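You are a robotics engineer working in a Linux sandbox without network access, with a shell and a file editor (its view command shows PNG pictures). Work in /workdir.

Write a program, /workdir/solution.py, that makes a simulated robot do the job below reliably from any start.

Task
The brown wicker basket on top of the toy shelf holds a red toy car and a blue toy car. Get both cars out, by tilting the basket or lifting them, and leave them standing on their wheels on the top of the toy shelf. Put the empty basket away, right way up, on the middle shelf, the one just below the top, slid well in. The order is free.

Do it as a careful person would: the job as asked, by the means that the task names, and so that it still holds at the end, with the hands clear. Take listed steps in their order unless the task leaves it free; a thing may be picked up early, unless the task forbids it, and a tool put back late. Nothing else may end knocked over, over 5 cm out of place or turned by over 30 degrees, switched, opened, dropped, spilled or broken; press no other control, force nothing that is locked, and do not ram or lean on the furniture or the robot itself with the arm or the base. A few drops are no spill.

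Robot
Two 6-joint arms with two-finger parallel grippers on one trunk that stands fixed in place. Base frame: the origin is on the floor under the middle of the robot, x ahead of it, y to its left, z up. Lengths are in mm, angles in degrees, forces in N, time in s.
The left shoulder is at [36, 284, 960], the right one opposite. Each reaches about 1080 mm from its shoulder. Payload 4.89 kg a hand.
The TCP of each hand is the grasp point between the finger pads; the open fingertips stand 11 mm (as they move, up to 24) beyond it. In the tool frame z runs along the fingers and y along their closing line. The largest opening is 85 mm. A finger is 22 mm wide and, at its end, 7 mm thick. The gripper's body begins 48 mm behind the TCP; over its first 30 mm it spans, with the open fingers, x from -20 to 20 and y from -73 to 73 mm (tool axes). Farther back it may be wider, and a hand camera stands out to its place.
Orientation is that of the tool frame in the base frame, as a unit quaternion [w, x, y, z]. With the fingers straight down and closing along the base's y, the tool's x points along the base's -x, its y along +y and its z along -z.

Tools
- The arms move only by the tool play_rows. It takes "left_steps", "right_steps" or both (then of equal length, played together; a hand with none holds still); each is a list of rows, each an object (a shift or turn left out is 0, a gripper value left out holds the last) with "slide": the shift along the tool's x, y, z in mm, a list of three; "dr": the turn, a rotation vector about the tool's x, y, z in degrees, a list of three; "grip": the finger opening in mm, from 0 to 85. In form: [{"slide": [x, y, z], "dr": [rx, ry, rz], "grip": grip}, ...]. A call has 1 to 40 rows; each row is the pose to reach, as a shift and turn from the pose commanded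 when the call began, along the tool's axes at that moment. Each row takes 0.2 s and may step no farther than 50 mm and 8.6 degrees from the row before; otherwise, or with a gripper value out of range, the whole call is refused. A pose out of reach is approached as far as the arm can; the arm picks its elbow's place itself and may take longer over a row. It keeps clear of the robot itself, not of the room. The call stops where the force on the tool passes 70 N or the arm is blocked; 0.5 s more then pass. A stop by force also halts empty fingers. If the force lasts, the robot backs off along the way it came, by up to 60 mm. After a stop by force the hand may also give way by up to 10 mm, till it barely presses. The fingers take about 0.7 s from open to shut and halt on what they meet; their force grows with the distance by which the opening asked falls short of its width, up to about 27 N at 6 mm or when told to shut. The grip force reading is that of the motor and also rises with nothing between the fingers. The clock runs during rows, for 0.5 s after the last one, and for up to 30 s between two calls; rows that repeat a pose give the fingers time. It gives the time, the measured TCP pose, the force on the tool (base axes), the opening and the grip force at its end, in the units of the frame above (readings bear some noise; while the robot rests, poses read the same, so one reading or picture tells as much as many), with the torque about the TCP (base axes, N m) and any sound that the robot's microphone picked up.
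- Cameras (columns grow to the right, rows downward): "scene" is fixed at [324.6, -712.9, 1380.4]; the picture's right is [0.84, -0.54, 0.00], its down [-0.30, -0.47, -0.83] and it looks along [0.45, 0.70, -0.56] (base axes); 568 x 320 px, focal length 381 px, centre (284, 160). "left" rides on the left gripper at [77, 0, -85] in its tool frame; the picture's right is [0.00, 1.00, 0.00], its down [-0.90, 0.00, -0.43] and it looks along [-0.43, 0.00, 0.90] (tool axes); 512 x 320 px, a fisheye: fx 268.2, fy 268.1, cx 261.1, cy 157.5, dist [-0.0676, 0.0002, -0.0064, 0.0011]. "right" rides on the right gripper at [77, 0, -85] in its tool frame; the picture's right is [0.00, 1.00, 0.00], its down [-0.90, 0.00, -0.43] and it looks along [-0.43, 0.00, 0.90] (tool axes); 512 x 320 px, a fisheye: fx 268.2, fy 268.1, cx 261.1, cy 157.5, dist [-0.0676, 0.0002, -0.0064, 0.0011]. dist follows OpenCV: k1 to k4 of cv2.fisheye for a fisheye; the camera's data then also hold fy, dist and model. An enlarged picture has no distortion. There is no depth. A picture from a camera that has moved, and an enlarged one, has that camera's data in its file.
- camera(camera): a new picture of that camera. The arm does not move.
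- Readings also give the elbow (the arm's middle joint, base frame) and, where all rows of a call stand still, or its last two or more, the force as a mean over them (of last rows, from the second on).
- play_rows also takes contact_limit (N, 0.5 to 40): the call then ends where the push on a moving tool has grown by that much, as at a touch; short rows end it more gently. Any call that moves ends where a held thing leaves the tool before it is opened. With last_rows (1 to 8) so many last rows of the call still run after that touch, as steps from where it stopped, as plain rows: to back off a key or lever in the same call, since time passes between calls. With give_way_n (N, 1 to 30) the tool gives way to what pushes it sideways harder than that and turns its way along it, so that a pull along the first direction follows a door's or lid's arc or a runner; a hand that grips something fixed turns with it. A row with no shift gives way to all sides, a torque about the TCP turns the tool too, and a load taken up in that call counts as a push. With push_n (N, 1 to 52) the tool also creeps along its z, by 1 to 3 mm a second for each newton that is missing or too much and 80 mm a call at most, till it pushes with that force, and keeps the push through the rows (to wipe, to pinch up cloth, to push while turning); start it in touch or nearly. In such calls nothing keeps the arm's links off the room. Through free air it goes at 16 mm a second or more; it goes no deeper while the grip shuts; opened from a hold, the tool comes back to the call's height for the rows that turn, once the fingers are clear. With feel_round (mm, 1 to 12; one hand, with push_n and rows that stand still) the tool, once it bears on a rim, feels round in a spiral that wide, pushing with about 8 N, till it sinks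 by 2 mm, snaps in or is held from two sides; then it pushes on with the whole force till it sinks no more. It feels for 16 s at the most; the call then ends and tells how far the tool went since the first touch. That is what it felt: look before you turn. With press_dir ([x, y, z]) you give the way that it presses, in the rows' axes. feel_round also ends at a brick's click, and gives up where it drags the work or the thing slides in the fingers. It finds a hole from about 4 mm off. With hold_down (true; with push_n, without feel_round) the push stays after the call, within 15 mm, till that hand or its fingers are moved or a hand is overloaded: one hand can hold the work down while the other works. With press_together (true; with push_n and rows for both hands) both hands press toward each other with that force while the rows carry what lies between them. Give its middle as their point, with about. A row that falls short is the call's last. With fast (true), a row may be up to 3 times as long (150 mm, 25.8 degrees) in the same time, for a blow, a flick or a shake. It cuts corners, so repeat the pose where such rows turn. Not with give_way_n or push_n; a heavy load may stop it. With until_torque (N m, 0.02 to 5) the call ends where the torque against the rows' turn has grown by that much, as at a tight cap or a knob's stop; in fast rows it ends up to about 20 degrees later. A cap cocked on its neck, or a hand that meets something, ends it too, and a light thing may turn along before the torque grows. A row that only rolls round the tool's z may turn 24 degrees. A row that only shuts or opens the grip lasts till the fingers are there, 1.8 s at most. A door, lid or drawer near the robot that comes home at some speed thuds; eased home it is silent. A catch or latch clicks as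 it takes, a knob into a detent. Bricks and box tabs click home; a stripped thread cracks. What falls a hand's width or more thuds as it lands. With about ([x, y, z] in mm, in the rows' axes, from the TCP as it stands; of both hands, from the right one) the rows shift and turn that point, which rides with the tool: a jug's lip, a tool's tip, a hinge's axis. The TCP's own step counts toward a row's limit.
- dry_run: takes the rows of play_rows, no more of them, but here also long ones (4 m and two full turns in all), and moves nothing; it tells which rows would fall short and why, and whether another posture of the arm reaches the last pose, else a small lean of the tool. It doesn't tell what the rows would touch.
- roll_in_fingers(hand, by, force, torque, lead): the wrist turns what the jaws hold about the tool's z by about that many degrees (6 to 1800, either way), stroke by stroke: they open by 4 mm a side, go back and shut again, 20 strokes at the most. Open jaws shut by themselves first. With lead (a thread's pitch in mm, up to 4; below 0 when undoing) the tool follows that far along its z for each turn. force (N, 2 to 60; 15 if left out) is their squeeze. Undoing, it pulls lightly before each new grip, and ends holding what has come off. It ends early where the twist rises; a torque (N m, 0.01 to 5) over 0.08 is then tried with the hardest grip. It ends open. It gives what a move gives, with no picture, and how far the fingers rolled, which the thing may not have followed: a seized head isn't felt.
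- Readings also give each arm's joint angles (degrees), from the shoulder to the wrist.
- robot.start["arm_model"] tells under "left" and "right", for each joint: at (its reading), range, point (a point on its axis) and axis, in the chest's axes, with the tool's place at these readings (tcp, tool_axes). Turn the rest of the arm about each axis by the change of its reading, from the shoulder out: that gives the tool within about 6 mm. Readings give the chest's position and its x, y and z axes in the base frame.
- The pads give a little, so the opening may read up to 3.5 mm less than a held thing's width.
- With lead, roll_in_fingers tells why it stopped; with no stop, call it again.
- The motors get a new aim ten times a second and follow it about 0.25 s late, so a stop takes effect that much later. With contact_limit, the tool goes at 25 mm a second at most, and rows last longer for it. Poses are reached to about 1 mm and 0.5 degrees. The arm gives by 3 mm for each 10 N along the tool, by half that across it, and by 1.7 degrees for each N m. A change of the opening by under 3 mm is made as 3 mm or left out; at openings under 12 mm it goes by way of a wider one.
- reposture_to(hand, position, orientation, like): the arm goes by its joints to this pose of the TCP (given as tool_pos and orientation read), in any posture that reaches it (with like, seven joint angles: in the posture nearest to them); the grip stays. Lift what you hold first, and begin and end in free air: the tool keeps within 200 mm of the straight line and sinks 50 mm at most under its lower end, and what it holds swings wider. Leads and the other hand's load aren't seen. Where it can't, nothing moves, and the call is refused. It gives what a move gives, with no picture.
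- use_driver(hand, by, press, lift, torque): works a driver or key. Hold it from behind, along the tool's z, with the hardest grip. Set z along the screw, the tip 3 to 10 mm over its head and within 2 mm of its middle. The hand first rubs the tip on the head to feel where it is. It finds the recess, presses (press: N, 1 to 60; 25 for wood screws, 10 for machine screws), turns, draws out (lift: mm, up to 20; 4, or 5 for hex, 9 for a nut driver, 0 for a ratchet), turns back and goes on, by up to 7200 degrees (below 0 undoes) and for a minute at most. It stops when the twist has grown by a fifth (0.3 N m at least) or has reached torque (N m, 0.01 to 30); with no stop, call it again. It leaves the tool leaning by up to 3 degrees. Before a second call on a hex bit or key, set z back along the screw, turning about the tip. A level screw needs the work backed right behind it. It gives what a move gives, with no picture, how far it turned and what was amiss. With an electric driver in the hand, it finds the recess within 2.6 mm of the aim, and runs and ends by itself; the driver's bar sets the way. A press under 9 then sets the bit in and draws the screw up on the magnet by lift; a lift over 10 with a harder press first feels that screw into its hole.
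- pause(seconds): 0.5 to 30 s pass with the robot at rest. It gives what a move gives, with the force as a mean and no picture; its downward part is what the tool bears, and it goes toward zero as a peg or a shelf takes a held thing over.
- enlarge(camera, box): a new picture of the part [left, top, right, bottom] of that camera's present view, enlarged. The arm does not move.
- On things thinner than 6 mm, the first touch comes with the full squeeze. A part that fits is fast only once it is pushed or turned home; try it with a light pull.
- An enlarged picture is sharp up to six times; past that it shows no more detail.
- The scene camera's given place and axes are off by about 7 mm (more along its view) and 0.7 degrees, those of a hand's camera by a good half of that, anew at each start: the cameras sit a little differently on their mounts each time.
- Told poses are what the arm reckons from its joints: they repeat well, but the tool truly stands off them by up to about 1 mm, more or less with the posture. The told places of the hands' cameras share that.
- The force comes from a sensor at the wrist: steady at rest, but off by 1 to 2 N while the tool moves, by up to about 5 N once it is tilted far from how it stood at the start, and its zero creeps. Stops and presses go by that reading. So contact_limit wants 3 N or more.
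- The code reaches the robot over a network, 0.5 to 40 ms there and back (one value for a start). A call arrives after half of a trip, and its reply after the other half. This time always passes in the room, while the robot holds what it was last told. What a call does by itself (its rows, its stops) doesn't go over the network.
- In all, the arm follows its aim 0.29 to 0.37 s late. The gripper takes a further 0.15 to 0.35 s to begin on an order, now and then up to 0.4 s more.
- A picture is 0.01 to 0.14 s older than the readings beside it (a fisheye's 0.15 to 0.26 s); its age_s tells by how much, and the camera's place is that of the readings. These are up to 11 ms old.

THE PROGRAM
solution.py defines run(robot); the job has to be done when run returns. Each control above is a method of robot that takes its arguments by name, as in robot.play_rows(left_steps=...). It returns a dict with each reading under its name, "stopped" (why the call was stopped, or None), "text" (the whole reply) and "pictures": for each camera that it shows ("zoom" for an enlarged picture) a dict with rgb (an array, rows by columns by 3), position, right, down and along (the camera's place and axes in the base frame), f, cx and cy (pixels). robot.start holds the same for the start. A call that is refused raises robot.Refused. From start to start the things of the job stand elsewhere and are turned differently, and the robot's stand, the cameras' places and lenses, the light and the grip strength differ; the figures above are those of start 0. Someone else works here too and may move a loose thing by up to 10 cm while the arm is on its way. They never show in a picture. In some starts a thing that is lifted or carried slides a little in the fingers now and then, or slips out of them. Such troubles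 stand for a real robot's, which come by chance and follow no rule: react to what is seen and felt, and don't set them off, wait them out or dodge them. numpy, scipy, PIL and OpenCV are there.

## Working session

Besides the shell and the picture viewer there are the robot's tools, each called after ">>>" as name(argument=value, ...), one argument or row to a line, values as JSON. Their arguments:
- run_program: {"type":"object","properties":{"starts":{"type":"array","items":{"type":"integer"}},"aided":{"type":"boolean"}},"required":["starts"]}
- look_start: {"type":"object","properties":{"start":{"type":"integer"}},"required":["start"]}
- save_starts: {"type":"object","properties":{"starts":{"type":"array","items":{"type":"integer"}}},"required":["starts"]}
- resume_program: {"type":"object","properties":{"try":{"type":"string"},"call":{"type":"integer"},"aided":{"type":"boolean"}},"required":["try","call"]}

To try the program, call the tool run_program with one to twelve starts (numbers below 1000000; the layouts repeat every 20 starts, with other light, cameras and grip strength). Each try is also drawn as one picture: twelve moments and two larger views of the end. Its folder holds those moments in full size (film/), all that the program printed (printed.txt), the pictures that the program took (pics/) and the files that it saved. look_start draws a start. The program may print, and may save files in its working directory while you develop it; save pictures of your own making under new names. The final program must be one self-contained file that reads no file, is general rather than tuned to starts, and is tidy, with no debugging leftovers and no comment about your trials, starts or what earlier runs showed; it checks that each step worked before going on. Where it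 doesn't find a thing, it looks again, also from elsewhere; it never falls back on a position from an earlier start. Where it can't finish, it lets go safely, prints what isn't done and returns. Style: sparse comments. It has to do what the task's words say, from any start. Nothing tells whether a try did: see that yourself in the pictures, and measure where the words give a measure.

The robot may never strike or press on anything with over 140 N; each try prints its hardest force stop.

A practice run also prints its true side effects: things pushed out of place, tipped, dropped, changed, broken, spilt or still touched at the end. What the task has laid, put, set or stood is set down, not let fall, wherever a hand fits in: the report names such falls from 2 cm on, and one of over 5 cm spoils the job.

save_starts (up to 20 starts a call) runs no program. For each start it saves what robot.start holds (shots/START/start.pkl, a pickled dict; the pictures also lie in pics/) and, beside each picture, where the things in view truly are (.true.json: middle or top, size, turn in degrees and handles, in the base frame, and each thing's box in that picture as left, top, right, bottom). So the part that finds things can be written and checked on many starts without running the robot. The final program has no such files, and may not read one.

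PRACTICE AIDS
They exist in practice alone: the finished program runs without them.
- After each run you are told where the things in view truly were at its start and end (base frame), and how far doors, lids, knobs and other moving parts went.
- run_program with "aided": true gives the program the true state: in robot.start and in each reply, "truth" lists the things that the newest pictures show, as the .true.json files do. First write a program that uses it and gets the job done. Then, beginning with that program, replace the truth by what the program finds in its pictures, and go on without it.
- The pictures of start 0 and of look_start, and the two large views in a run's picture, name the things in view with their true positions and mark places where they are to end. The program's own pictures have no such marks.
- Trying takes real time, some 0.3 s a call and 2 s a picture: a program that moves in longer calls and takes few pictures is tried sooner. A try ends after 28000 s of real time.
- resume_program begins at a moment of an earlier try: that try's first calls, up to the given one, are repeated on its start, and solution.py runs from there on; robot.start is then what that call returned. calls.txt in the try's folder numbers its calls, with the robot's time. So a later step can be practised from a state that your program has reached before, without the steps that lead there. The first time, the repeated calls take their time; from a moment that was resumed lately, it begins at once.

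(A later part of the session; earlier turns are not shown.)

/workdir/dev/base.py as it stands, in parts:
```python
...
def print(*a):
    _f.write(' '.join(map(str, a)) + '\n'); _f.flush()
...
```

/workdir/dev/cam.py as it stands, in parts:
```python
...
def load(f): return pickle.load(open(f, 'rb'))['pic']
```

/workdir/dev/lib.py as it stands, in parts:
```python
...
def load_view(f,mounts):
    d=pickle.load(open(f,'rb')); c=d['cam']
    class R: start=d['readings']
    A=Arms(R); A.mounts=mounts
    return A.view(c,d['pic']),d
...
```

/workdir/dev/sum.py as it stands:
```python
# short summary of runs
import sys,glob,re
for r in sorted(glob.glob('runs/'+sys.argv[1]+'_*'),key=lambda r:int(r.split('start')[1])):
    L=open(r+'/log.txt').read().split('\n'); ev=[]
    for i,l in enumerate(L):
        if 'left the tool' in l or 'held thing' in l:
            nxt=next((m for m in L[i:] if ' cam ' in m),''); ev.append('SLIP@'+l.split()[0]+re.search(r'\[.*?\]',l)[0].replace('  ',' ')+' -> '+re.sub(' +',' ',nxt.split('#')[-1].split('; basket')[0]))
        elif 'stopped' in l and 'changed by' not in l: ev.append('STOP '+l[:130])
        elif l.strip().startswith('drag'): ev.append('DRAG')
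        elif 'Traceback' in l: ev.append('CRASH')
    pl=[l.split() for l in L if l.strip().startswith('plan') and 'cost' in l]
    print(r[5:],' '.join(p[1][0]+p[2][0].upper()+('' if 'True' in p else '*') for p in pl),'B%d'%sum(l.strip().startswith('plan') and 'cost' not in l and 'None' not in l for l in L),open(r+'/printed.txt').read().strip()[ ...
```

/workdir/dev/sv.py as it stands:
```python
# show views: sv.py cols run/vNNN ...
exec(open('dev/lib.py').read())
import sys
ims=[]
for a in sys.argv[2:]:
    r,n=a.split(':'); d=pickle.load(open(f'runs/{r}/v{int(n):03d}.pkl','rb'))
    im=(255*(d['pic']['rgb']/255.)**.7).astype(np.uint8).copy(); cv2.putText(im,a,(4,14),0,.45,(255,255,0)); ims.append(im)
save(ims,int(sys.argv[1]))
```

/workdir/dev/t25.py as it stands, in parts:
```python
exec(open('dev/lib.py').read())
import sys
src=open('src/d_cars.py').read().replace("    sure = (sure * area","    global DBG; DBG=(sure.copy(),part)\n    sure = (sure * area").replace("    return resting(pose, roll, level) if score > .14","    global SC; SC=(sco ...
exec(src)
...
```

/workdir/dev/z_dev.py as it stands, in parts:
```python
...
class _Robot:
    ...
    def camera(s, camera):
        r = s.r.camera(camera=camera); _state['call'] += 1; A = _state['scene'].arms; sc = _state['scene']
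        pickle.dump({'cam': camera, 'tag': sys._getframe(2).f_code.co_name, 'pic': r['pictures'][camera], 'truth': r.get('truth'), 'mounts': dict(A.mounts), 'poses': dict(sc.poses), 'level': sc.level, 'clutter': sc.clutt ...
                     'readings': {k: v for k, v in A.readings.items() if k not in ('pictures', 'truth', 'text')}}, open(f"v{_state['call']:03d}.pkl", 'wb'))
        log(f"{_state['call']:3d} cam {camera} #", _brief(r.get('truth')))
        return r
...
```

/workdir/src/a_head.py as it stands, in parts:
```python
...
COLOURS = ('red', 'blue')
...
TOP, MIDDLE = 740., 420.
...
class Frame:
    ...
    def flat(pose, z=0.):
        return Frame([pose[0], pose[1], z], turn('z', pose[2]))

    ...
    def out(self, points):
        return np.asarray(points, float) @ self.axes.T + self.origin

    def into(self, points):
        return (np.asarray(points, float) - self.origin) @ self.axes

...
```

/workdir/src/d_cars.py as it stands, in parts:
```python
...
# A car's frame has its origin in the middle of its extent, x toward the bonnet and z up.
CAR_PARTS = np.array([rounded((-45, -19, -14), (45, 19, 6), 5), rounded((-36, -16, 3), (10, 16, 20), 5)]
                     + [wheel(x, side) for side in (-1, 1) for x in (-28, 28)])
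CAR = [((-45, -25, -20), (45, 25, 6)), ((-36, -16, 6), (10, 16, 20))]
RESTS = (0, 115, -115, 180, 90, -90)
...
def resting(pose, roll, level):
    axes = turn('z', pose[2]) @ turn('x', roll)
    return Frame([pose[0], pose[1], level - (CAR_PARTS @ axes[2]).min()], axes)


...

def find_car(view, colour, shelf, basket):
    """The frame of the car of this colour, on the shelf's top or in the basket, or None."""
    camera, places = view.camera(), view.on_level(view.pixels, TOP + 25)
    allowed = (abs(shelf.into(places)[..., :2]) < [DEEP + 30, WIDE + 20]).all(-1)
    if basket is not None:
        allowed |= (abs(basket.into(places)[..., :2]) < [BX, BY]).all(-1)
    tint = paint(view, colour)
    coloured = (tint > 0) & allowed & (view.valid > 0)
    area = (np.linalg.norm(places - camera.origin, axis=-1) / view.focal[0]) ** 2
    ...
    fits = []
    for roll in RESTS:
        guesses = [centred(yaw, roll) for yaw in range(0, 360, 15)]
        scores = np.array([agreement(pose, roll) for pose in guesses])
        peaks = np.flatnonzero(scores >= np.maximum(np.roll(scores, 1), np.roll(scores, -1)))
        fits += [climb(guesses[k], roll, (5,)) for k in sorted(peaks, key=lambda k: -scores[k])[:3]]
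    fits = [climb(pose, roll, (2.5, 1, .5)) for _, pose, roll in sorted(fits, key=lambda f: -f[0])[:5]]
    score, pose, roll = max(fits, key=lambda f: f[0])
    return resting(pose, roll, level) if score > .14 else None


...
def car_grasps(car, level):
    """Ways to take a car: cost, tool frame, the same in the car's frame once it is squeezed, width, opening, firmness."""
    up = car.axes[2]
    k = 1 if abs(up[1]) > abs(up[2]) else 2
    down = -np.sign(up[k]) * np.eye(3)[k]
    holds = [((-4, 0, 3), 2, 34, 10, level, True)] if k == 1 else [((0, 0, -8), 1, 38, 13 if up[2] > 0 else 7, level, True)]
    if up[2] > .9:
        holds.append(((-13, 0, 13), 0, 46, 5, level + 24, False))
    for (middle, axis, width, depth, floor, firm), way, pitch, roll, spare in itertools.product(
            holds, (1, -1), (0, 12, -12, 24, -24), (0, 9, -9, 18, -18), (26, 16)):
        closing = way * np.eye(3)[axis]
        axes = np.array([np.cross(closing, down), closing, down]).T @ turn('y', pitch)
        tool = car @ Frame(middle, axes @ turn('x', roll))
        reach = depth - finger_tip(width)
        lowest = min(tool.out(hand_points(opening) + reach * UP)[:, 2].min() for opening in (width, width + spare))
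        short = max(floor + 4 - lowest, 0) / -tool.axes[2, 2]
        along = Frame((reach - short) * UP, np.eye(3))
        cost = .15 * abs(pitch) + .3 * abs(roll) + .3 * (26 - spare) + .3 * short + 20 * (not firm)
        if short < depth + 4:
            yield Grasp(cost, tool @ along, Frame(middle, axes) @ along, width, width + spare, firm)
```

View /workdir/dev/v.png

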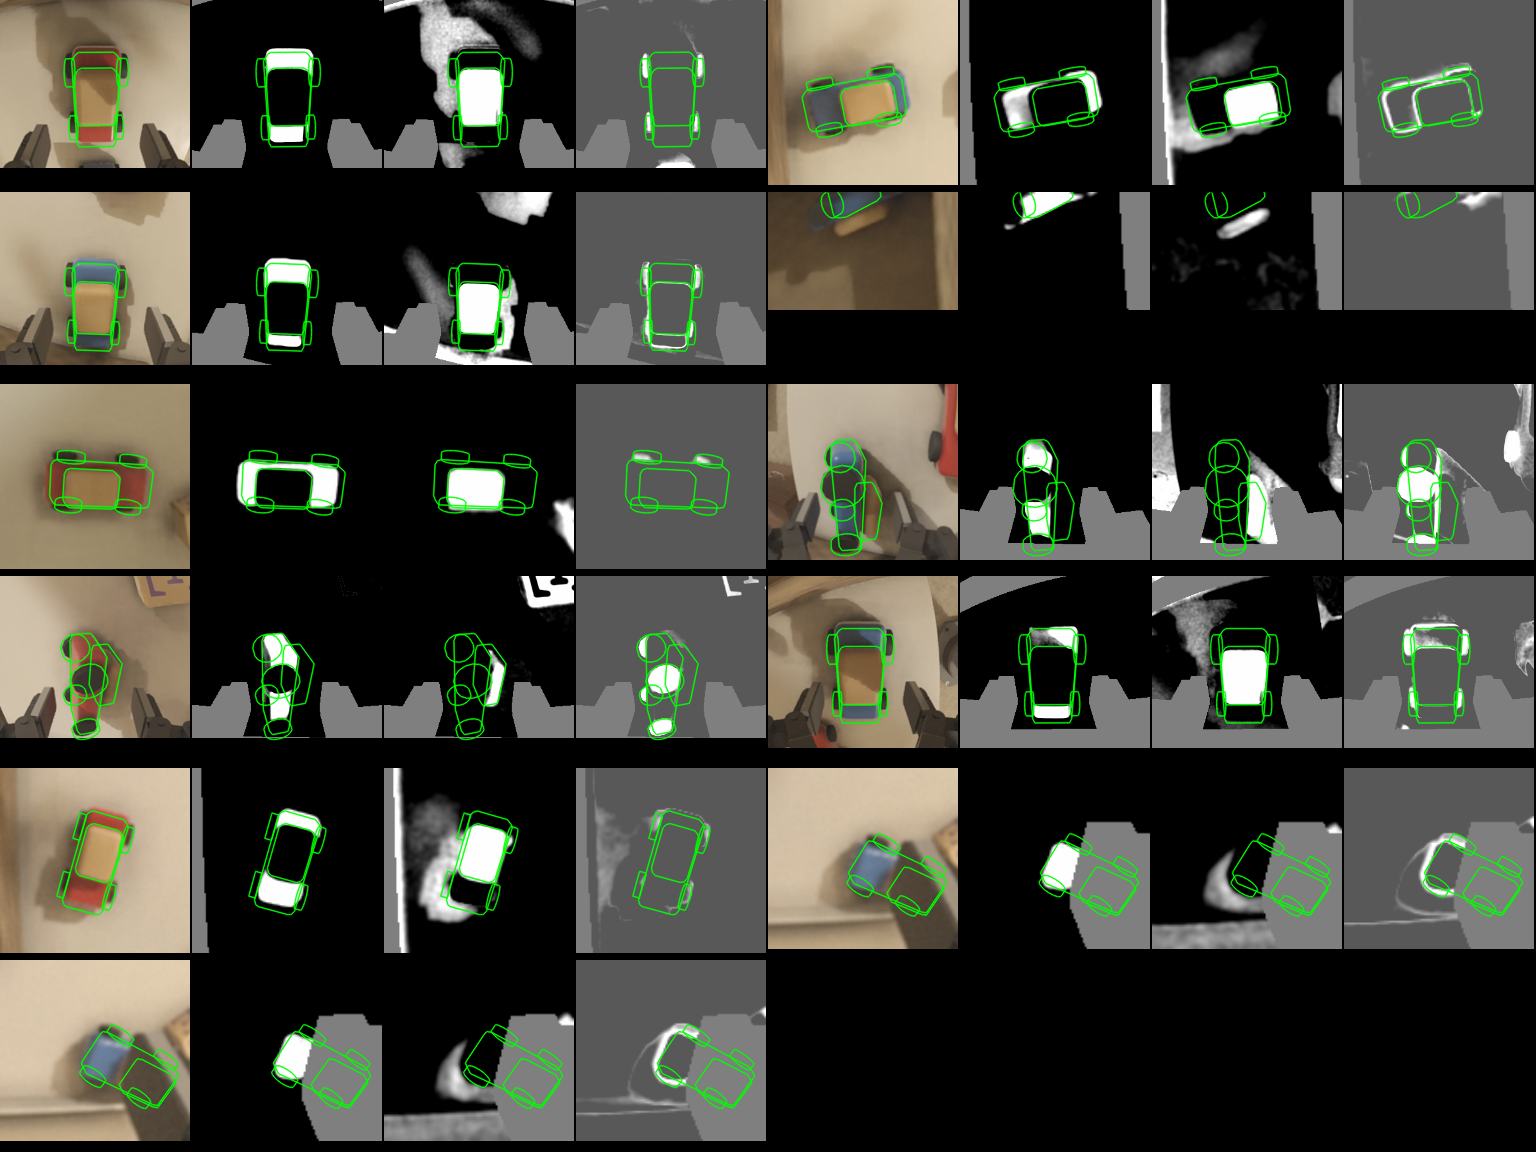

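```bash
cd /workdir; cat > dev/t26.py <<'EOF'
exec(open('dev/lib.py').read())
import sys, multiprocessing
if len(sys.argv)>2: exec(sys.argv[2])
def job(f):
    d=pickle.load(open(f,'rb')); out=[]
    if 'basket' not in d['poses'] or not d['truth'] or d['tag'] in('put','push'): return out
    v,_=load_view(f,d['mounts']); B=Frame.flat(d['poses']['basket'],TOP) if d['level']==TOP else None; S=Frame.flat(d['poses']['shelf'])
    T=[t for t in d['truth'] if t['name'].endswith('car') and t['centre'][2]>700 and t['tilt']<3]
    for c in COLOURS:
        g=find_car(v,c,S,B)
        for t in T:
            if g is not None and np.linalg.norm(g.origin-t['centre'])<15 and abs(S.axes[:,1]@(g.origin-v.camera().origin))<160: out.append((d['tag'],*g.into(t['centre']),SC))
    return out
src=open('src/d_cars.py').read().replace("    return resting(pose, roll, level) if score","    global SC; SC=score\n    return resting(pose, roll, level) if score"); exec(src[src.index('def find_car'):])
with multiprocessing.Pool() as P: R=sum(P.map(job,sorted(sum((glob.glob(g+'/v*.pkl') for g in sys.argv[1].split()),[]))),[])
for tag in sorted({r[0] for r in R}):
    E=np.array([r[1:] for r in R if r[0]==tag]); print(tag,len(E),'mean',E.mean(0)[:3],'sd',E.std(0)[:3],'score %.3f'%E[:,3].mean())
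EOF
python3 dev/t26.py 'runs/016_start[0-9]'; python3 dev/t26.py 'runs/016_start[0-9]' 'CAR_PARTS[1]+=[3,0,0]';  python3 dev/t26.py 'runs/016_start[0-9]' 'CAR_PARTS[1]+=[4.5,0,0]'
```

```text
look_down 49 mean [-3.  -0.1  0. ] sd [1.7 2.1 0. ] score 0.695
run 17 mean [-2.9 -0.2  0. ] sd [2.4 1.5 0. ] score 0.633
take 87 mean [-1.8 -0.2  0. ] sd [1.7 1.1 0. ] score 0.680
look_down 49 mean [-0.9 -0.1  0. ] sd [1.5 2.  0. ] score 0.734
run 18 mean [-0.8 -0.6  0. ] sd [2.  1.4 0. ] score 0.643
take 87 mean [ 0.2 -0.2  0. ] sd [1.1 1.2 0. ] score 0.704
look_down 49 mean [ 0.3 -0.1  0. ] sd [1.4 2.1 0. ] score 0.740
run 18 mean [ 0.3 -0.5  0. ] sd [1.8 1.5 0. ] score 0.649
take 87 mean [ 1.2 -0.2  0. ] sd [1.  1.3 0. ] score 0.708
```

```bash
cd /workdir; sed -i 's/rounded((-36, -16, 3), (10, 16, 20), 5)/rounded((-32, -16, 3), (14, 16, 20), 5)/; s/((-36, -16, 6), (10, 16, 20))/((-32, -16, 6), (14, 16, 20))/; s/holds.append(((-13, 0, 13)/holds.append(((-9, 0, 13)/' src/d_cars.py; grep -v "best_fit\|travel\|let_go" runs/019_start1/log.txt | sed -n '22,150p' | cut -c1-150
```

```text
 16 play r t31 [ -2 -16 886] F [ 0  0 -1] o 38.1 20 
 17 play r t33 [ 15 145 857] F [0 0 1] o 50.0 0 held thing injected
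      put False [ 15 225 760] 90 roll 0 (21.6s)
 18 play r t35 [ 15 145 856] F [0 0 1] o 53.9 0 
 19 play r t36 [ 15 145 907] F [0 0 0] o 53.9 0 
 20 cam right # car [-40 -30 766] 180 t0; car [107 108 762] 15 t174; basket [-40 -90 785] -0 t0
      find_car blue [108 107 760] -168 roll 180 (0.1s)
 21 play r t39 [ -57  -90 1024] F [-1  0  0] o 85.0 0 
 22 cam right # car [-40 -30 766] 180 t0; car [107 108 762] 15 t174; basket [-40 -90 785] -0 t0
      find_car red [-45 -29 766] -179 roll 0 (0.1s)
      find_car blue None (0.0s)
 23 play r t42 [  33  107 1012] F [ 0 -1  0] o 85.0 0 
 24 cam right # car [-40 -30 766] 180 t0; car [107 108 762] 15 t174; basket [-40 -90 785] -0 t0
      find_car blue [112 112 760] 14 roll 180 (0.1s)
      plan red right cost 1.5 o 64 firm True [-45 -29 772] [1. 0. 0.] (0.9s)
 25 play r t45 [-45 -30 890] F [0 0 0] o 64.0 0 
 26 play r t49 [-45 -30 822] F [0 0 0] o 64.0 0 
 27 cam right # car [-40 -30 766] 180 t0; car [107 108 762] 15 t174; basket [-40 -90 785] -0 t0
      find_car red [-43 -29 766] -179 roll 0 (0.2s)
 28 play r t51 [-44 -29 794] F [0 0 1] o 64.0 0 
 29 cam right # car [-40 -30 766] 180 t0; car [107 108 762] 15 t174; basket [-40 -90 785] -0 t0
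      find_car red [-43 -29 766] 180 roll 0 (0.2s)
 30 play r t52 [-43 -29 772] F [0 0 1] o 64.0 0 
 31 cam right # car [-40 -30 766] 180 t0; car [107 108 762] 15 t174; basket [-40 -90 785] -0 t0
      find_car red [-42 -29 766] -179 roll 0 (0.3s)
 32 play r t55 [-43 -29 772] F [ 0 -1  0] o 38.1 21 
 33 play r t59 [-43 -30 886] F [ 0  0 -1] o 38.1 20 
 34 play r t61 [ 15 123 798] F [ 0 -1  0] o 50.0 0 held thing injected
      put False [ 15 225 760] -90 roll 0 (22.8s)
 35 play r t63 [ 15 123 798] F [1 0 0] o 53.9 0 
 36 play r t64 [ 14 123 890] F [0 0 0] o 53.9 0 
 37 cam right # car [ 10 110 760] -100 t0; car [107 108 762] 15 t174; basket [-41 -91 785] -0 t0
      find_car red [  8 108 760] -100 roll 0 (0.1s)
 38 play r t68 [ -58  -92 1023] F [0 1 0] o 85.0 0 
 39 cam right # car [ 10 110 760] -100 t0; car [107 108 762] 15 t174; basket [-41 -91 785] -0 t0
      find_car red None (0.0s)
 40 play r t70 [ -13  108 1023] F [0 1 0] o 85.0 0 
 41 cam right # car [ 10 110 760] -100 t0; car [107 108 762] 15 t174; basket [-41 -91 785] -0 t0
      find_car red [ 11 106 760] -100 roll 0 (0.1s)
      find_car blue None (0.0s)
 42 play r t72 [  36  111 1012] F [ 0 -1 -1] o 85.0 0 
 43 cam right # car [ 10 110 760] -100 t0; car [107 108 762] 15 t174; basket [-41 -91 785] -0 t0
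      find_car blue [115 110 760] 14 roll 180 (0.1s)
      plan red right cost 1.5 o 64 firm True [ 11 106 766] [-100.    0.    0.] (1.0s)
 44 play r t76 [ 10 106 890] F [1 0 0] o 64.0 0 
 45 play r t80 [ 11 106 816] F [0 0 1] o 64.0 0 
 46 cam right # car [ 10 110 760] -100 t0; car [107 108 762] 15 t174; basket [-41 -91 785] -0 t0
      find_car red [ 12 128 760] 81 roll 0 (0.2s)
 47 play r t81 [ 11 106 816] F [0 0 1] o 64.0 0 
 48 play r t82 [ 10 106 890] F [0 0 0] o 64.0 0 
 49 play r t85 [ -58  -91 1023] F [1 1 1] o 85.0 0 
 50 cam right # car [ 10 110 760] -100 t0; car [107 108 762] 15 t174; basket [-41 -91 785] -0 t0
      find_car red None (0.0s)
 51 play r t88 [  -9  127 1024] F [0 0 0] o 85.0 0 
 52 cam right # car [ 10 110 760] -100 t0; car [107 108 762] 15 t174; basket [-41 -91 785] -0 t0
      find_car red [ 11 108 760] -100 roll 0 (0.2s)
      find_car blue None (0.0s)
 53 play r t90 [  38  110 1013] F [0 0 1] o 85.0 0 
 54 cam right # car [ 10 110 760] -100 t0; car [107 108 762] 15 t174; basket [-41 -91 785] -0 t0
      find_car blue [115 110 760] 13 roll 180 (0.1s)
      plan red right cost 7.9 o 64 firm True [  9 112 772] [81. -9. 12.] (1.0s)
 55 play r t94 [  2 123 890] F [0 0 0] o 64.0 0 
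 56 play r t97 [  3 123 820] F [0 0 0] o 64.0 0 
 57 cam right # car [ 10 110 760] -100 t0; car [107 108 762] 15 t174; basket [-41 -91 785] -0 t0
      find_car red [  8 108 760] -102 roll 0 (0.2s)
 58 play r t99 [  4 118 793] F [-1  0 -1] o 64.0 0 
 59 cam right # car [ 10 110 760] -100 t0; car [107 108 762] 15 t174; basket [-41 -91 785] -0 t0
      find_car red [  8 108 760] -101 roll 0 (0.2s)
 60 play r t101 [  6 113 772] F [0 0 0] o 64.0 0 
 61 cam right # car [ 10 110 760] -100 t0; car [107 108 762] 15 t174; basket [-41 -91 785] -0 t0
      find_car red [  8 110 760] -100 roll 0 (0.2s)
 62 play r t102 [  5 113 772] F [0 0 0] o 39.9 20 
 63 play r t104 [  5 113 895] F [ 0  1 -1] o 39.2 19 
 64 play r t106 [ 15 229 804] F [0 1 0] o 39.2 18 
 65 play r t109 [ 15 229 772] F [1 0 0] o 38.1 21 stopped in row 5 (right hand): the force on the tool changed by as much as 
      put True [ 15 225 760] -90 roll 0 (14.6s)
 66 play r t110 [ 15 229 772] F [0 0 0] o 53.9 0 
 67 play r t112 [ 15 239 891] F [ 0  0 -1] o 53.9 0 
 68 cam right # car [ 15 227 760] -90 t0; car [107 108 762] 15 t174; basket [-41 -91 785] -0 t0
      find_car red [ 14 224 760] -89 roll 0 (0.2s)
 69 play r t115 [ -57  -91 1024] F [0 0 0] o 85.0 0 
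 70 cam right # car [ 15 227 760] -90 t0; car [107 108 762] 15 t174; basket [-41 -91 785] -0 t0
      find_car red [ 16 227 760] -92 roll 0 (0.1s)
      find_car blue None (0.0s)
 71 play r t118 [  39  110 1012] F [ 0 -1  0] o 85.0 0 
 72 cam right # car [ 15 227 760] -90 t0; car [107 108 762] 15 t174; basket [-41 -91 785] -0 t0
      find_car blue [112 112 760] 14 roll 180 (0.1s)
      plan None (0.4s)
 73 play r t120 [ 96 109 910] F [ 0 -1  0] o 0.0 19 
 74 play r t122 [ 96 110 840] F [0 0 0] o 0.0 19 
 75 play r t124 [ 96 110 799] F [0 0 0] o 0.0 19 stopped in row 6 (right hand): the force on the tool changed by as much as 
 76 play r t126 [ 44 115 787] F [ 0 -1  0] o 0.0 19 
 77 play r t128 [ 44 115 900] F [ 0 -1  0] o 0.0 18 
      drag blue (23.5s)
 78 play r t130 [ -57  -93 1023] F [0 0 0] o 84.7 0 
 79 cam right # car [ 15 227 760] -90 t0; car [102 115 761] 10 t175; basket [-41 -91 785] -0 t0
      find_car red [ 14 228 760] -92 roll 0 (0.1s)
      find_car blue None (0.1s)
 80 play r t133 [  36  111 1012] F [ 0 -1  0] o 84.7 0 
 81 cam right # car [ 15 227 760] -90 t0; car [102 115 761] 10 t175; basket [-41 -91 785] -0 t0
      find_car blue [105 119 760] 10 roll 180 (0.1s)
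      plan None (0.4s)
 82 play r t136 [ 88 117 910] F [0 0 0] o 0.0 16 
 83 play r t137 [ 88 117 840] F [-1 -1  1] o 0.0 15 
 84 play r t140 [ 89 117 799] F [ 0 -1  1] o 0.0 15 stopped in row 6 (right hand): the force on the tool changed by as much as 
 85 play r t142 [ 37 123 786] F [ 0 -1  0] o 0.0 16 
 86 play r t144 [ 37 122 900] F [ 0 -1  0] o 0.0 15 
      drag blue (26.7s)
 87 play r t146 [ -59  -92 1024] F [0 1 0] o 85.0 0 
 88 cam right # car [ 15 227 760] -90 t0; car [100 117 761] 6 t175; basket [-41 -91 785] -0 t0
      find_car red [ 20 228 760] -105 roll 0 (0.1s)
      find_car blue None (0.1s)
 89 play r t149 [  56  119 1019] F [0 0 0] o 85.0 0 
 90 cam right # car [ 15 227 760] -90 t0; car [100 117 761] 6 t175; basket [-41 -91 785] -0 t0
      find_car blue [102 121 760] 5 roll 180 (0.1s)
      plan None (0.4s)
 91 play r t152 [ 86 120 909] F [0 0 0] o 0.0 18 
 92 play r t153 [ 86 120 840] F [0 0 1] o 0.0 18 
 93 play r t156 [ 86 120 799] F [ 0 -1  1] o 0.0 19 stopped in row 6 (right hand): the force on the tool changed by as much as 
 94 play r t158 [ 34 125 786] F [ 0 -1  0] o 0.0 18 
 95 play r t160 [ 34 125 900] F [ 0 -1  0] o 0.0 18 
      drag blue (29.9s)
 96 play r t162 [ -57  -92 1024] F [1 0 1] o 85.0 0 
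 97 cam right # car [ 15 227 760] -90 t0; car [100 117 761] 5 t175; basket [-41 -91 785] -0 t0
      find_car red [ 15 229 760] -91 roll 0 (0.1s)
      find_car blue None (0.1s)
 98 play r t165 [  55  121 1020] F [ 0 -1  1] o 85.0 0 
 99 cam right # car [ 15 227 760] -90 t0; car [100 117 761] 5 t175; basket [-41 -91 785] -0 t0
      find_car blue [105 120 760] 5 roll 180 (0.2s)
```

```bash
cd /workdir; ls runs | cut -c1-3 | uniq -c | tail -8; python3 dev/sum.py 016 | cut -c1-330; python3 dev/sum.py 014 | cut -c1-200; cat dev/t19.py
```

```text
     12 012
      2 013
     12 014
      1 015
     10 016
      1 017
      1 018
     12 019
016_start0 | rR bL* | B0 | Not done: no way to take the blue car.
016_start1 | bR rR | B0 | Not done: no way to take the red car. | SLIP@31[-37  7 886] ->  car [-119 -23 766] 105 t180; car [ 15 224 760] 90 t0
016_start2 | bR rR | B1 | Done
016_start4 | bR rR rR | B1 | Done
016_start5 | rR rR rR bR | B1 | Done | SLIP@16[ -2 -81 887] ->  car [ 18 -125 769] -151 t115; car [ -5 -226 766] 180 t0
016_start6 | bR rR | B1 | Done
016_start7 | rR rR bR bR | B1 | Done | SLIP@16[ -2 -77 887] ->  car [ 24 -127 766] -152 t0; car [ -5 -238 766] -180 t0
016_start24 | bR rR rR rR rR | B1 | Done | SLIP@31[ -1 -144 887] ->  car [ -19 -180 769] 146 t115; car [-16 133 760] 90 t0
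016_start25 | bR rR | B1 | Done
016_start27 | bR rR rR rR rR | B1 | Done
014_start1 | bR bR rR rR | B1 | Done | SLIP@16[-11 225 886] ->  car [-41 -30 766] 179 t0; car [-84 162 760] 170 t0 | SLIP@49[-43 -30 855] ->  car [-46 -26 766] -149 t0; car [ -8 241 760] -180 t0
014_start3 | bR rR | B1 | Done
014_start4 | bR rR | B0 | Not done: the red car was not found. | SLIP@34[-11  0 887] ->  car [-542 -235 23] -11 t115; car [ -8 91 760] 180 t0
014_start5 | bR rR bR rR rR rR rR rR rR rR rR rR rR rR | B0 | Not done: the cars would not stay where they were put. | SLIP@16[ -6 -227 868] ->  car [ -5 -106 766] 180 t0; car [ -11 -239 766] 115 t0
014_start6 | bR rR rR* rR* rR* rR* rR* rR* rR* rR* rR* rR* rR* rR* | B0 | Not done: the cars would not stay where they were put.
014_start7 | bR rR bR bR rR* rR* rR* rR* rR* rR* rR* rR* rR* rR* | B0 | Not done: the cars would not stay where they were put. | SLIP@16[ -7 -238 862] ->  car [ -5 -119 766] -180 t0; car [ -12 -221 76
014_start8 | rR bR | B2 | Done
014_start11 | rR bR | B1 | Done
014_start21 | rR bR | B1 | Done
014_start24 | bR rR rR rR* | B1 | Done | SLIP@34[-11  0 886] ->  car [-35 27 760] 168 t0; car [ -9 90 760] 179 t0 | SLIP@50[-10  0 806] ->  car [-16 38 760] 178 t0; car [ -9 91 760] -179 t0
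014_start25 | rR bR bR rR | B1 | Done | SLIP@16[ -9 -107 853] ->  car [ -17 -107 766] 152 t0; car [ -7 -226 766] -180 t0 | SLIP@30[ -8 -226 863] ->  car [ -17 -107 766] 152 t0; car [ -10 -224 766] 161
014_start27 | bR rR rR | B1 | Done | SLIP@38[-10 60 803] ->  car [ -2 81 760] -148 t0; car [ -9 151 760] 180 t0
exec(open('dev/lib.py').read())
def eu(f): return np.round(Rotation.from_matrix(f.axes @ DOWN.T).as_euler('ZXY', degrees=True))
def mkscene(s):
    d=pickle.load(open(f'/workdir/shots/{s}/start.pkl','rb'))
    class R: start=d
    sc=Scene(R); V,th=start_views(s); sc.poses={k:th[k] for k in('shelf','basket')}
    x,y,_=sc.shelf.into(th['block']) if 'block' in th else (81,250,0); sc.clutter=[((x-32,y-32,TOP),(x+32,y+32,TOP+42))]
    for c,yy in (('red',60),('blue',-60)): sc.cars[c]=resting([*sc.basket.out([0,yy,0])[:2],sc.shelf.yaw+180],0,746)
    return sc
PATHS=[]
if __name__=='__main__':
  for s in (0,1,2,3,4,7,11,14,16):
    t=time.time(); sc=mkscene(s); cm=CarMover(sc); out=[s,sc.poses['shelf'],sc.shelf.into(sc.basket.origin)[:2]]
    left=list(COLOURS)
    while left:
        c,h,g=cm.plan(left); _,sp,path=cm.choose_spot(c,h,g,g.tool); PATHS.append([(*np.round(sc.shelf.into(p.origin)).astype(int).tolist(),int(eu(sc.shelf.inverse()@p)[0])) for p in path]); sc.cars[c]=sp; cm.stood.add(c); left.remove(c)
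        out+=[c[0],h[0],g.opening,eu(sc.shelf.inverse()@g.tool),sc.shelf.into(sp.origin)[:2],round(sp.yaw-sc.shelf.yaw)]
    bm=BasketMover(sc); y,H=bm.plan(); out+=['|',y,*[(h[0],v[0].origin,eu(v[0])) for h,v in H.items()]]
    sc.level=MIDDLE; sc.poses['basket']=np.r_[sc.shelf.out([-95,y,0])[:2],sc.shelf.yaw]; r,P=bm.push_poses('right'); out+=['push %.0f'%r,eu(sc.shelf.inverse()@P[0])[2]]
    print(*[str(o).replace('array','').replace('. ',' ').replace('.,',',').replace('  ',' ') for o in out],round(time.time()-t,1))
  for p in PATHS[:2]+PATHS[6:8]: print(*p)
```

```bash
cd /workdir; grep -v "best_fit\|travel\|let_go" runs/019_start11/log.txt | grep "plan\|put \|drag\|held\|left the\|stopped" | cut -c1-130 | head -50; python3 dev/sum.py 019 | grep start11
```

```text
      plan red right cost 1.5 o 64 firm True [-48 -28 772] [-0.  0.  0.] (2.4s)
 17 play r t33 [  3 123 858] F [0 0 1] o 49.9 0 held thing injected
      put False [ 15 225 760] 90 roll 0 (17.2s)
      plan red right cost 0.0 o 64 firm True [-10 151 783] [78.  0.  0.] (2.3s)
 35 play r t60 [ -1 225 782] F [0 0 0] o 38.1 27 stopped in row 5 (right hand): the force on the tool changed by as much as 
      put False [ 15 225 763] 90 roll 137 (17.0s)
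      plan red left cost 7.2 o 60 firm True [  8 230 775] [-84.  -7. -11.] (0.7s)
      plan red left cost 7.2 o 60 firm True [  9 232 775] [94.  7. 11.] (0.7s)
 67 play l t119 [  9 230 814] F [1 0 1] o 24.0 0 stopped in row 5 (left hand): the held thing left the tool; the commanded p
      put False [ 15 225 772] -90 roll -42 (3.9s)
      plan red right cost 0.0 o 60 firm True [  3 227 778] [90.  0.  0.] (0.8s)
 86 play r t152 [  7 231 780] F [1 0 0] o 33.9 27 stopped in row 5 (right hand): the force on the tool changed by as much as 
      put False [ 15 225 772] -90 roll -42 (12.6s)
      plan red right cost 1.5 o 64 firm True [ -8 223 766] [84.  0.  0.] (0.7s)
104 play r t180 [ 15 226 766] F [0 0 0] o 38.1 27 stopped in row 5 (right hand): the force on the tool changed by as much as 
      put True [ 15 225 760] -90 roll 0 (10.8s)
      plan blue right cost 5.5 o 64 firm True [ -48 -149  776] [-4. -9. -0.] (0.4s)
119 play r t205 [-54 125 832] F [1 0 0] o 49.9 0 held thing injected
      put False [-60 150 760] -90 roll 0 (23.8s)
      plan blue right cost 5.4 o 64 firm True [-43 186 782] [ 82. -18.   0.] (0.5s)
137 play r t232 [-76 165 784] F [1 0 1] o 40.0 30 stopped in row 5 (right hand): the force on the tool changed by as much as 
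      put False [-60 165 763] 90 roll 137 (16.6s)
      plan blue right cost 5.4 o 64 firm True [-48 166 782] [ 90. -18.   0.] (0.5s)
155 play r t258 [-75 165 783] F [1 1 0] o 40.8 32 stopped in row 5 (right hand): the force on the tool changed by as much as 
      put False [-60 165 763] 91 roll 137 (16.2s)
      plan blue right cost 5.4 o 64 firm True [-51 165 782] [-88.  18.   0.] (0.4s)
      plan blue right cost 5.4 o 64 firm True [-50 167 782] [ 91. -18.   0.] (0.5s)
      plan None (0.6s)
185 play r t307 [-45 174 798] F [0 0 2] o 0.0 25 stopped in row 6 (right hand): the force on the tool changed by as much as 
      drag blue (20.9s)
      plan blue right cost 0.0 o 64 firm True [-93 189 783] [-90.   0.   0.] (0.3s)
200 play r t330 [-94 187 814] F [0 0 1] o 29.1 0 stopped in row 4 (right hand): the held thing left the tool; the commanded 
      put False [-60 150 763] 92 roll 137 (3.0s)
      plan blue right cost 0.0 o 64 firm True [-88 185 783] [86.  0.  0.] (0.2s)
218 play r t357 [-75 165 782] F [1 0 0] o 38.1 28 stopped in row 5 (right hand): the force on the tool changed by as much as 
      put False [-60 165 763] 90 roll 137 (11.6s)
      plan blue right cost 5.4 o 60 firm True [-65 158 776] [-91.  -7.   0.] (0.4s)
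236 play r t387 [-68 146 781] F [1 0 0] o 33.9 28 stopped in row 5 (right hand): the force on the tool changed by as much as 
      put False [-60 150 772] 90 roll 42 (12.5s)
      plan blue right cost 1.5 o 64 firm True [-84 157 766] [-86.   0.   0.] (0.3s)
254 play r t414 [-60 150 766] F [1 0 1] o 38.1 28 stopped in row 5 (right hand): the force on the tool changed by as much as 
      put True [-60 150 760] 92 roll 0 (9.8s)
      plan -110 {'left': (([-60. , 142. ,  76.2]), ([ -0.,   0., -45.])), 'right': (([-117.,  -30.,   56.]), ([ 90.,   0., -15.]))
277 play l t451 [-202   30  500] F [0 0 2] o 6.1 34 stopped in row 5 (right hand): the force on the tool changed by as much as 
277 play r t451 [-262 -141  481] F [ 1  1 -2] o 6.1 34 stopped in row 5 (right hand): the force on the tool changed by as much as 
019_start11 | rR rR rL rL rR rR bR bR bR bR bR bR bR bR bR | B1 | Done | SLIP@17[ 3 123 858] ->  car [-10 148 760] 78 t180; car [ -45 -150 766] 180 t0 | SLIP@67[ 9 230 814] ->  car [ 0 222 765] 90 t90; car [ -45 -150 766] 180 t0 | SLIP@119[-54 125 832] ->  car [ 16 226 760] -89 t0; car [-38 181 760] -97 t180 | DRAG | SLIP@200[-94 187 814] ->  car [ 16 226 760] -88 t0; car [-86 184 760] -94 t180
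```

```bash
cd /workdir; awk '$1>=57 && $1<=70 || $1>=191 && $1<=203 {p=1} $1~/^[0-9]+$/ && !($1>=57 && $1<=70 || $1>=191 && $1<=203){p=0} p' runs/019_start11/log.txt | grep -v "^ *\(plan\|best\)" | cut -c1-125 | awk '!/^ +[a-z]/ || /find_car/'; python3 dev/sv.py 3 019_start11:65 019_start11:198 019_start11:203 2>&1 | tail -1
```

```text
 57 cam right # car [  4 223 763] 91 t115; car [ -45 -150  766] 180 t0; basket [-45 -91 785] -0 t0
      find_car red [  4 226 764] -90 roll -115 (0.1s)
      find_car blue [ -47 -149  766] 179 roll 0 (0.1s)
 58 play r t103 [-617   77 1080] F [1 1 0] o 84.8 0 
 59 play l t108 [ 15 242 891] F [0 0 0] o 60.5 0 
 60 play l t111 [ 15 242 825] F [1 0 1] o 60.5 0 
 61 cam left # car [  4 223 763] 91 t115; car [ -45 -150  766] 180 t0; basket [-45 -91 785] -0 t0
      find_car red [  4 224 764] -89 roll -115 (0.2s)
 62 play l t113 [ 12 235 798] F [1 0 1] o 60.5 0 
 63 cam left # car [  4 223 763] 91 t115; car [ -45 -150  766] 180 t0; basket [-45 -91 785] -0 t0
      find_car red [  4 224 764] -91 roll -115 (0.2s)
 64 play l t115 [  9 230 776] F [0 0 1] o 60.5 0 
 65 cam left # car [  4 223 763] 91 t115; car [ -45 -150  766] 180 t0; basket [-45 -91 785] -0 t0
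      find_car red [  4 223 764] -92 roll -115 (0.2s)
 66 play l t117 [  9 230 777] F [0 0 2] o 34.7 33 
 67 play l t119 [  9 230 814] F [1 0 1] o 24.0 0 stopped in row 5 (left hand): the held thing left the tool; the commanded p
 68 play l t120 [  9 230 813] F [2 0 1] o 49.9 0 
 69 play l t121 [  1 240 890] F [1 0 1] o 49.9 0 
 70 cam left # car [  0 222 765] 90 t90; car [ -45 -150  766] 180 t0; basket [-45 -91 785] -0 t0
      find_car red [ -1 221 765] -92 roll -90 (0.1s)
191 cam right # car [ 16 226 760] -88 t0; car [-94 186 760] -88 t180; basket [-45 -91 785] -0 t0
      find_car blue [-93 189 760] 90 roll 180 (0.1s)
192 play r t320 [-93 189 887] F [0 0 1] o 64.3 0 
193 play r t323 [-93 189 830] F [1 0 0] o 64.3 0 
194 cam right # car [ 16 226 760] -88 t0; car [-94 186 760] -88 t180; basket [-45 -91 785] -0 t0
      find_car blue [-95 185 760] 92 roll 180 (0.1s)
195 play r t325 [-95 186 802] F [0 0 0] o 64.3 0 
196 cam right # car [ 16 226 760] -88 t0; car [-94 186 760] -88 t180; basket [-45 -91 785] -0 t0
      find_car blue [-94 186 760] 93 roll 180 (0.1s)
197 play r t327 [-95 186 781] F [0 0 0] o 64.3 0 
198 cam right # car [ 16 226 760] -88 t0; car [-94 186 760] -88 t180; basket [-45 -91 785] -0 t0
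      find_car blue [-94 183 760] 92 roll 180 (0.2s)
199 play r t329 [-95 186 781] F [1 0 0] o 38.1 27 
200 play r t330 [-94 187 814] F [0 0 1] o 29.1 0 stopped in row 4 (right hand): the held thing left the tool; the commanded 
201 play r t332 [-94 187 814] F [1 0 0] o 54.1 0 
202 play r t333 [-107  187  890] F [1 0 0] o 54.1 0 
203 cam right # car [ 16 226 760] -88 t0; car [-86 184 760] -94 t180; basket [-45 -91 785] -0 t0
      find_car blue [-88 182 760] 86 roll 180 (0.1s)
```

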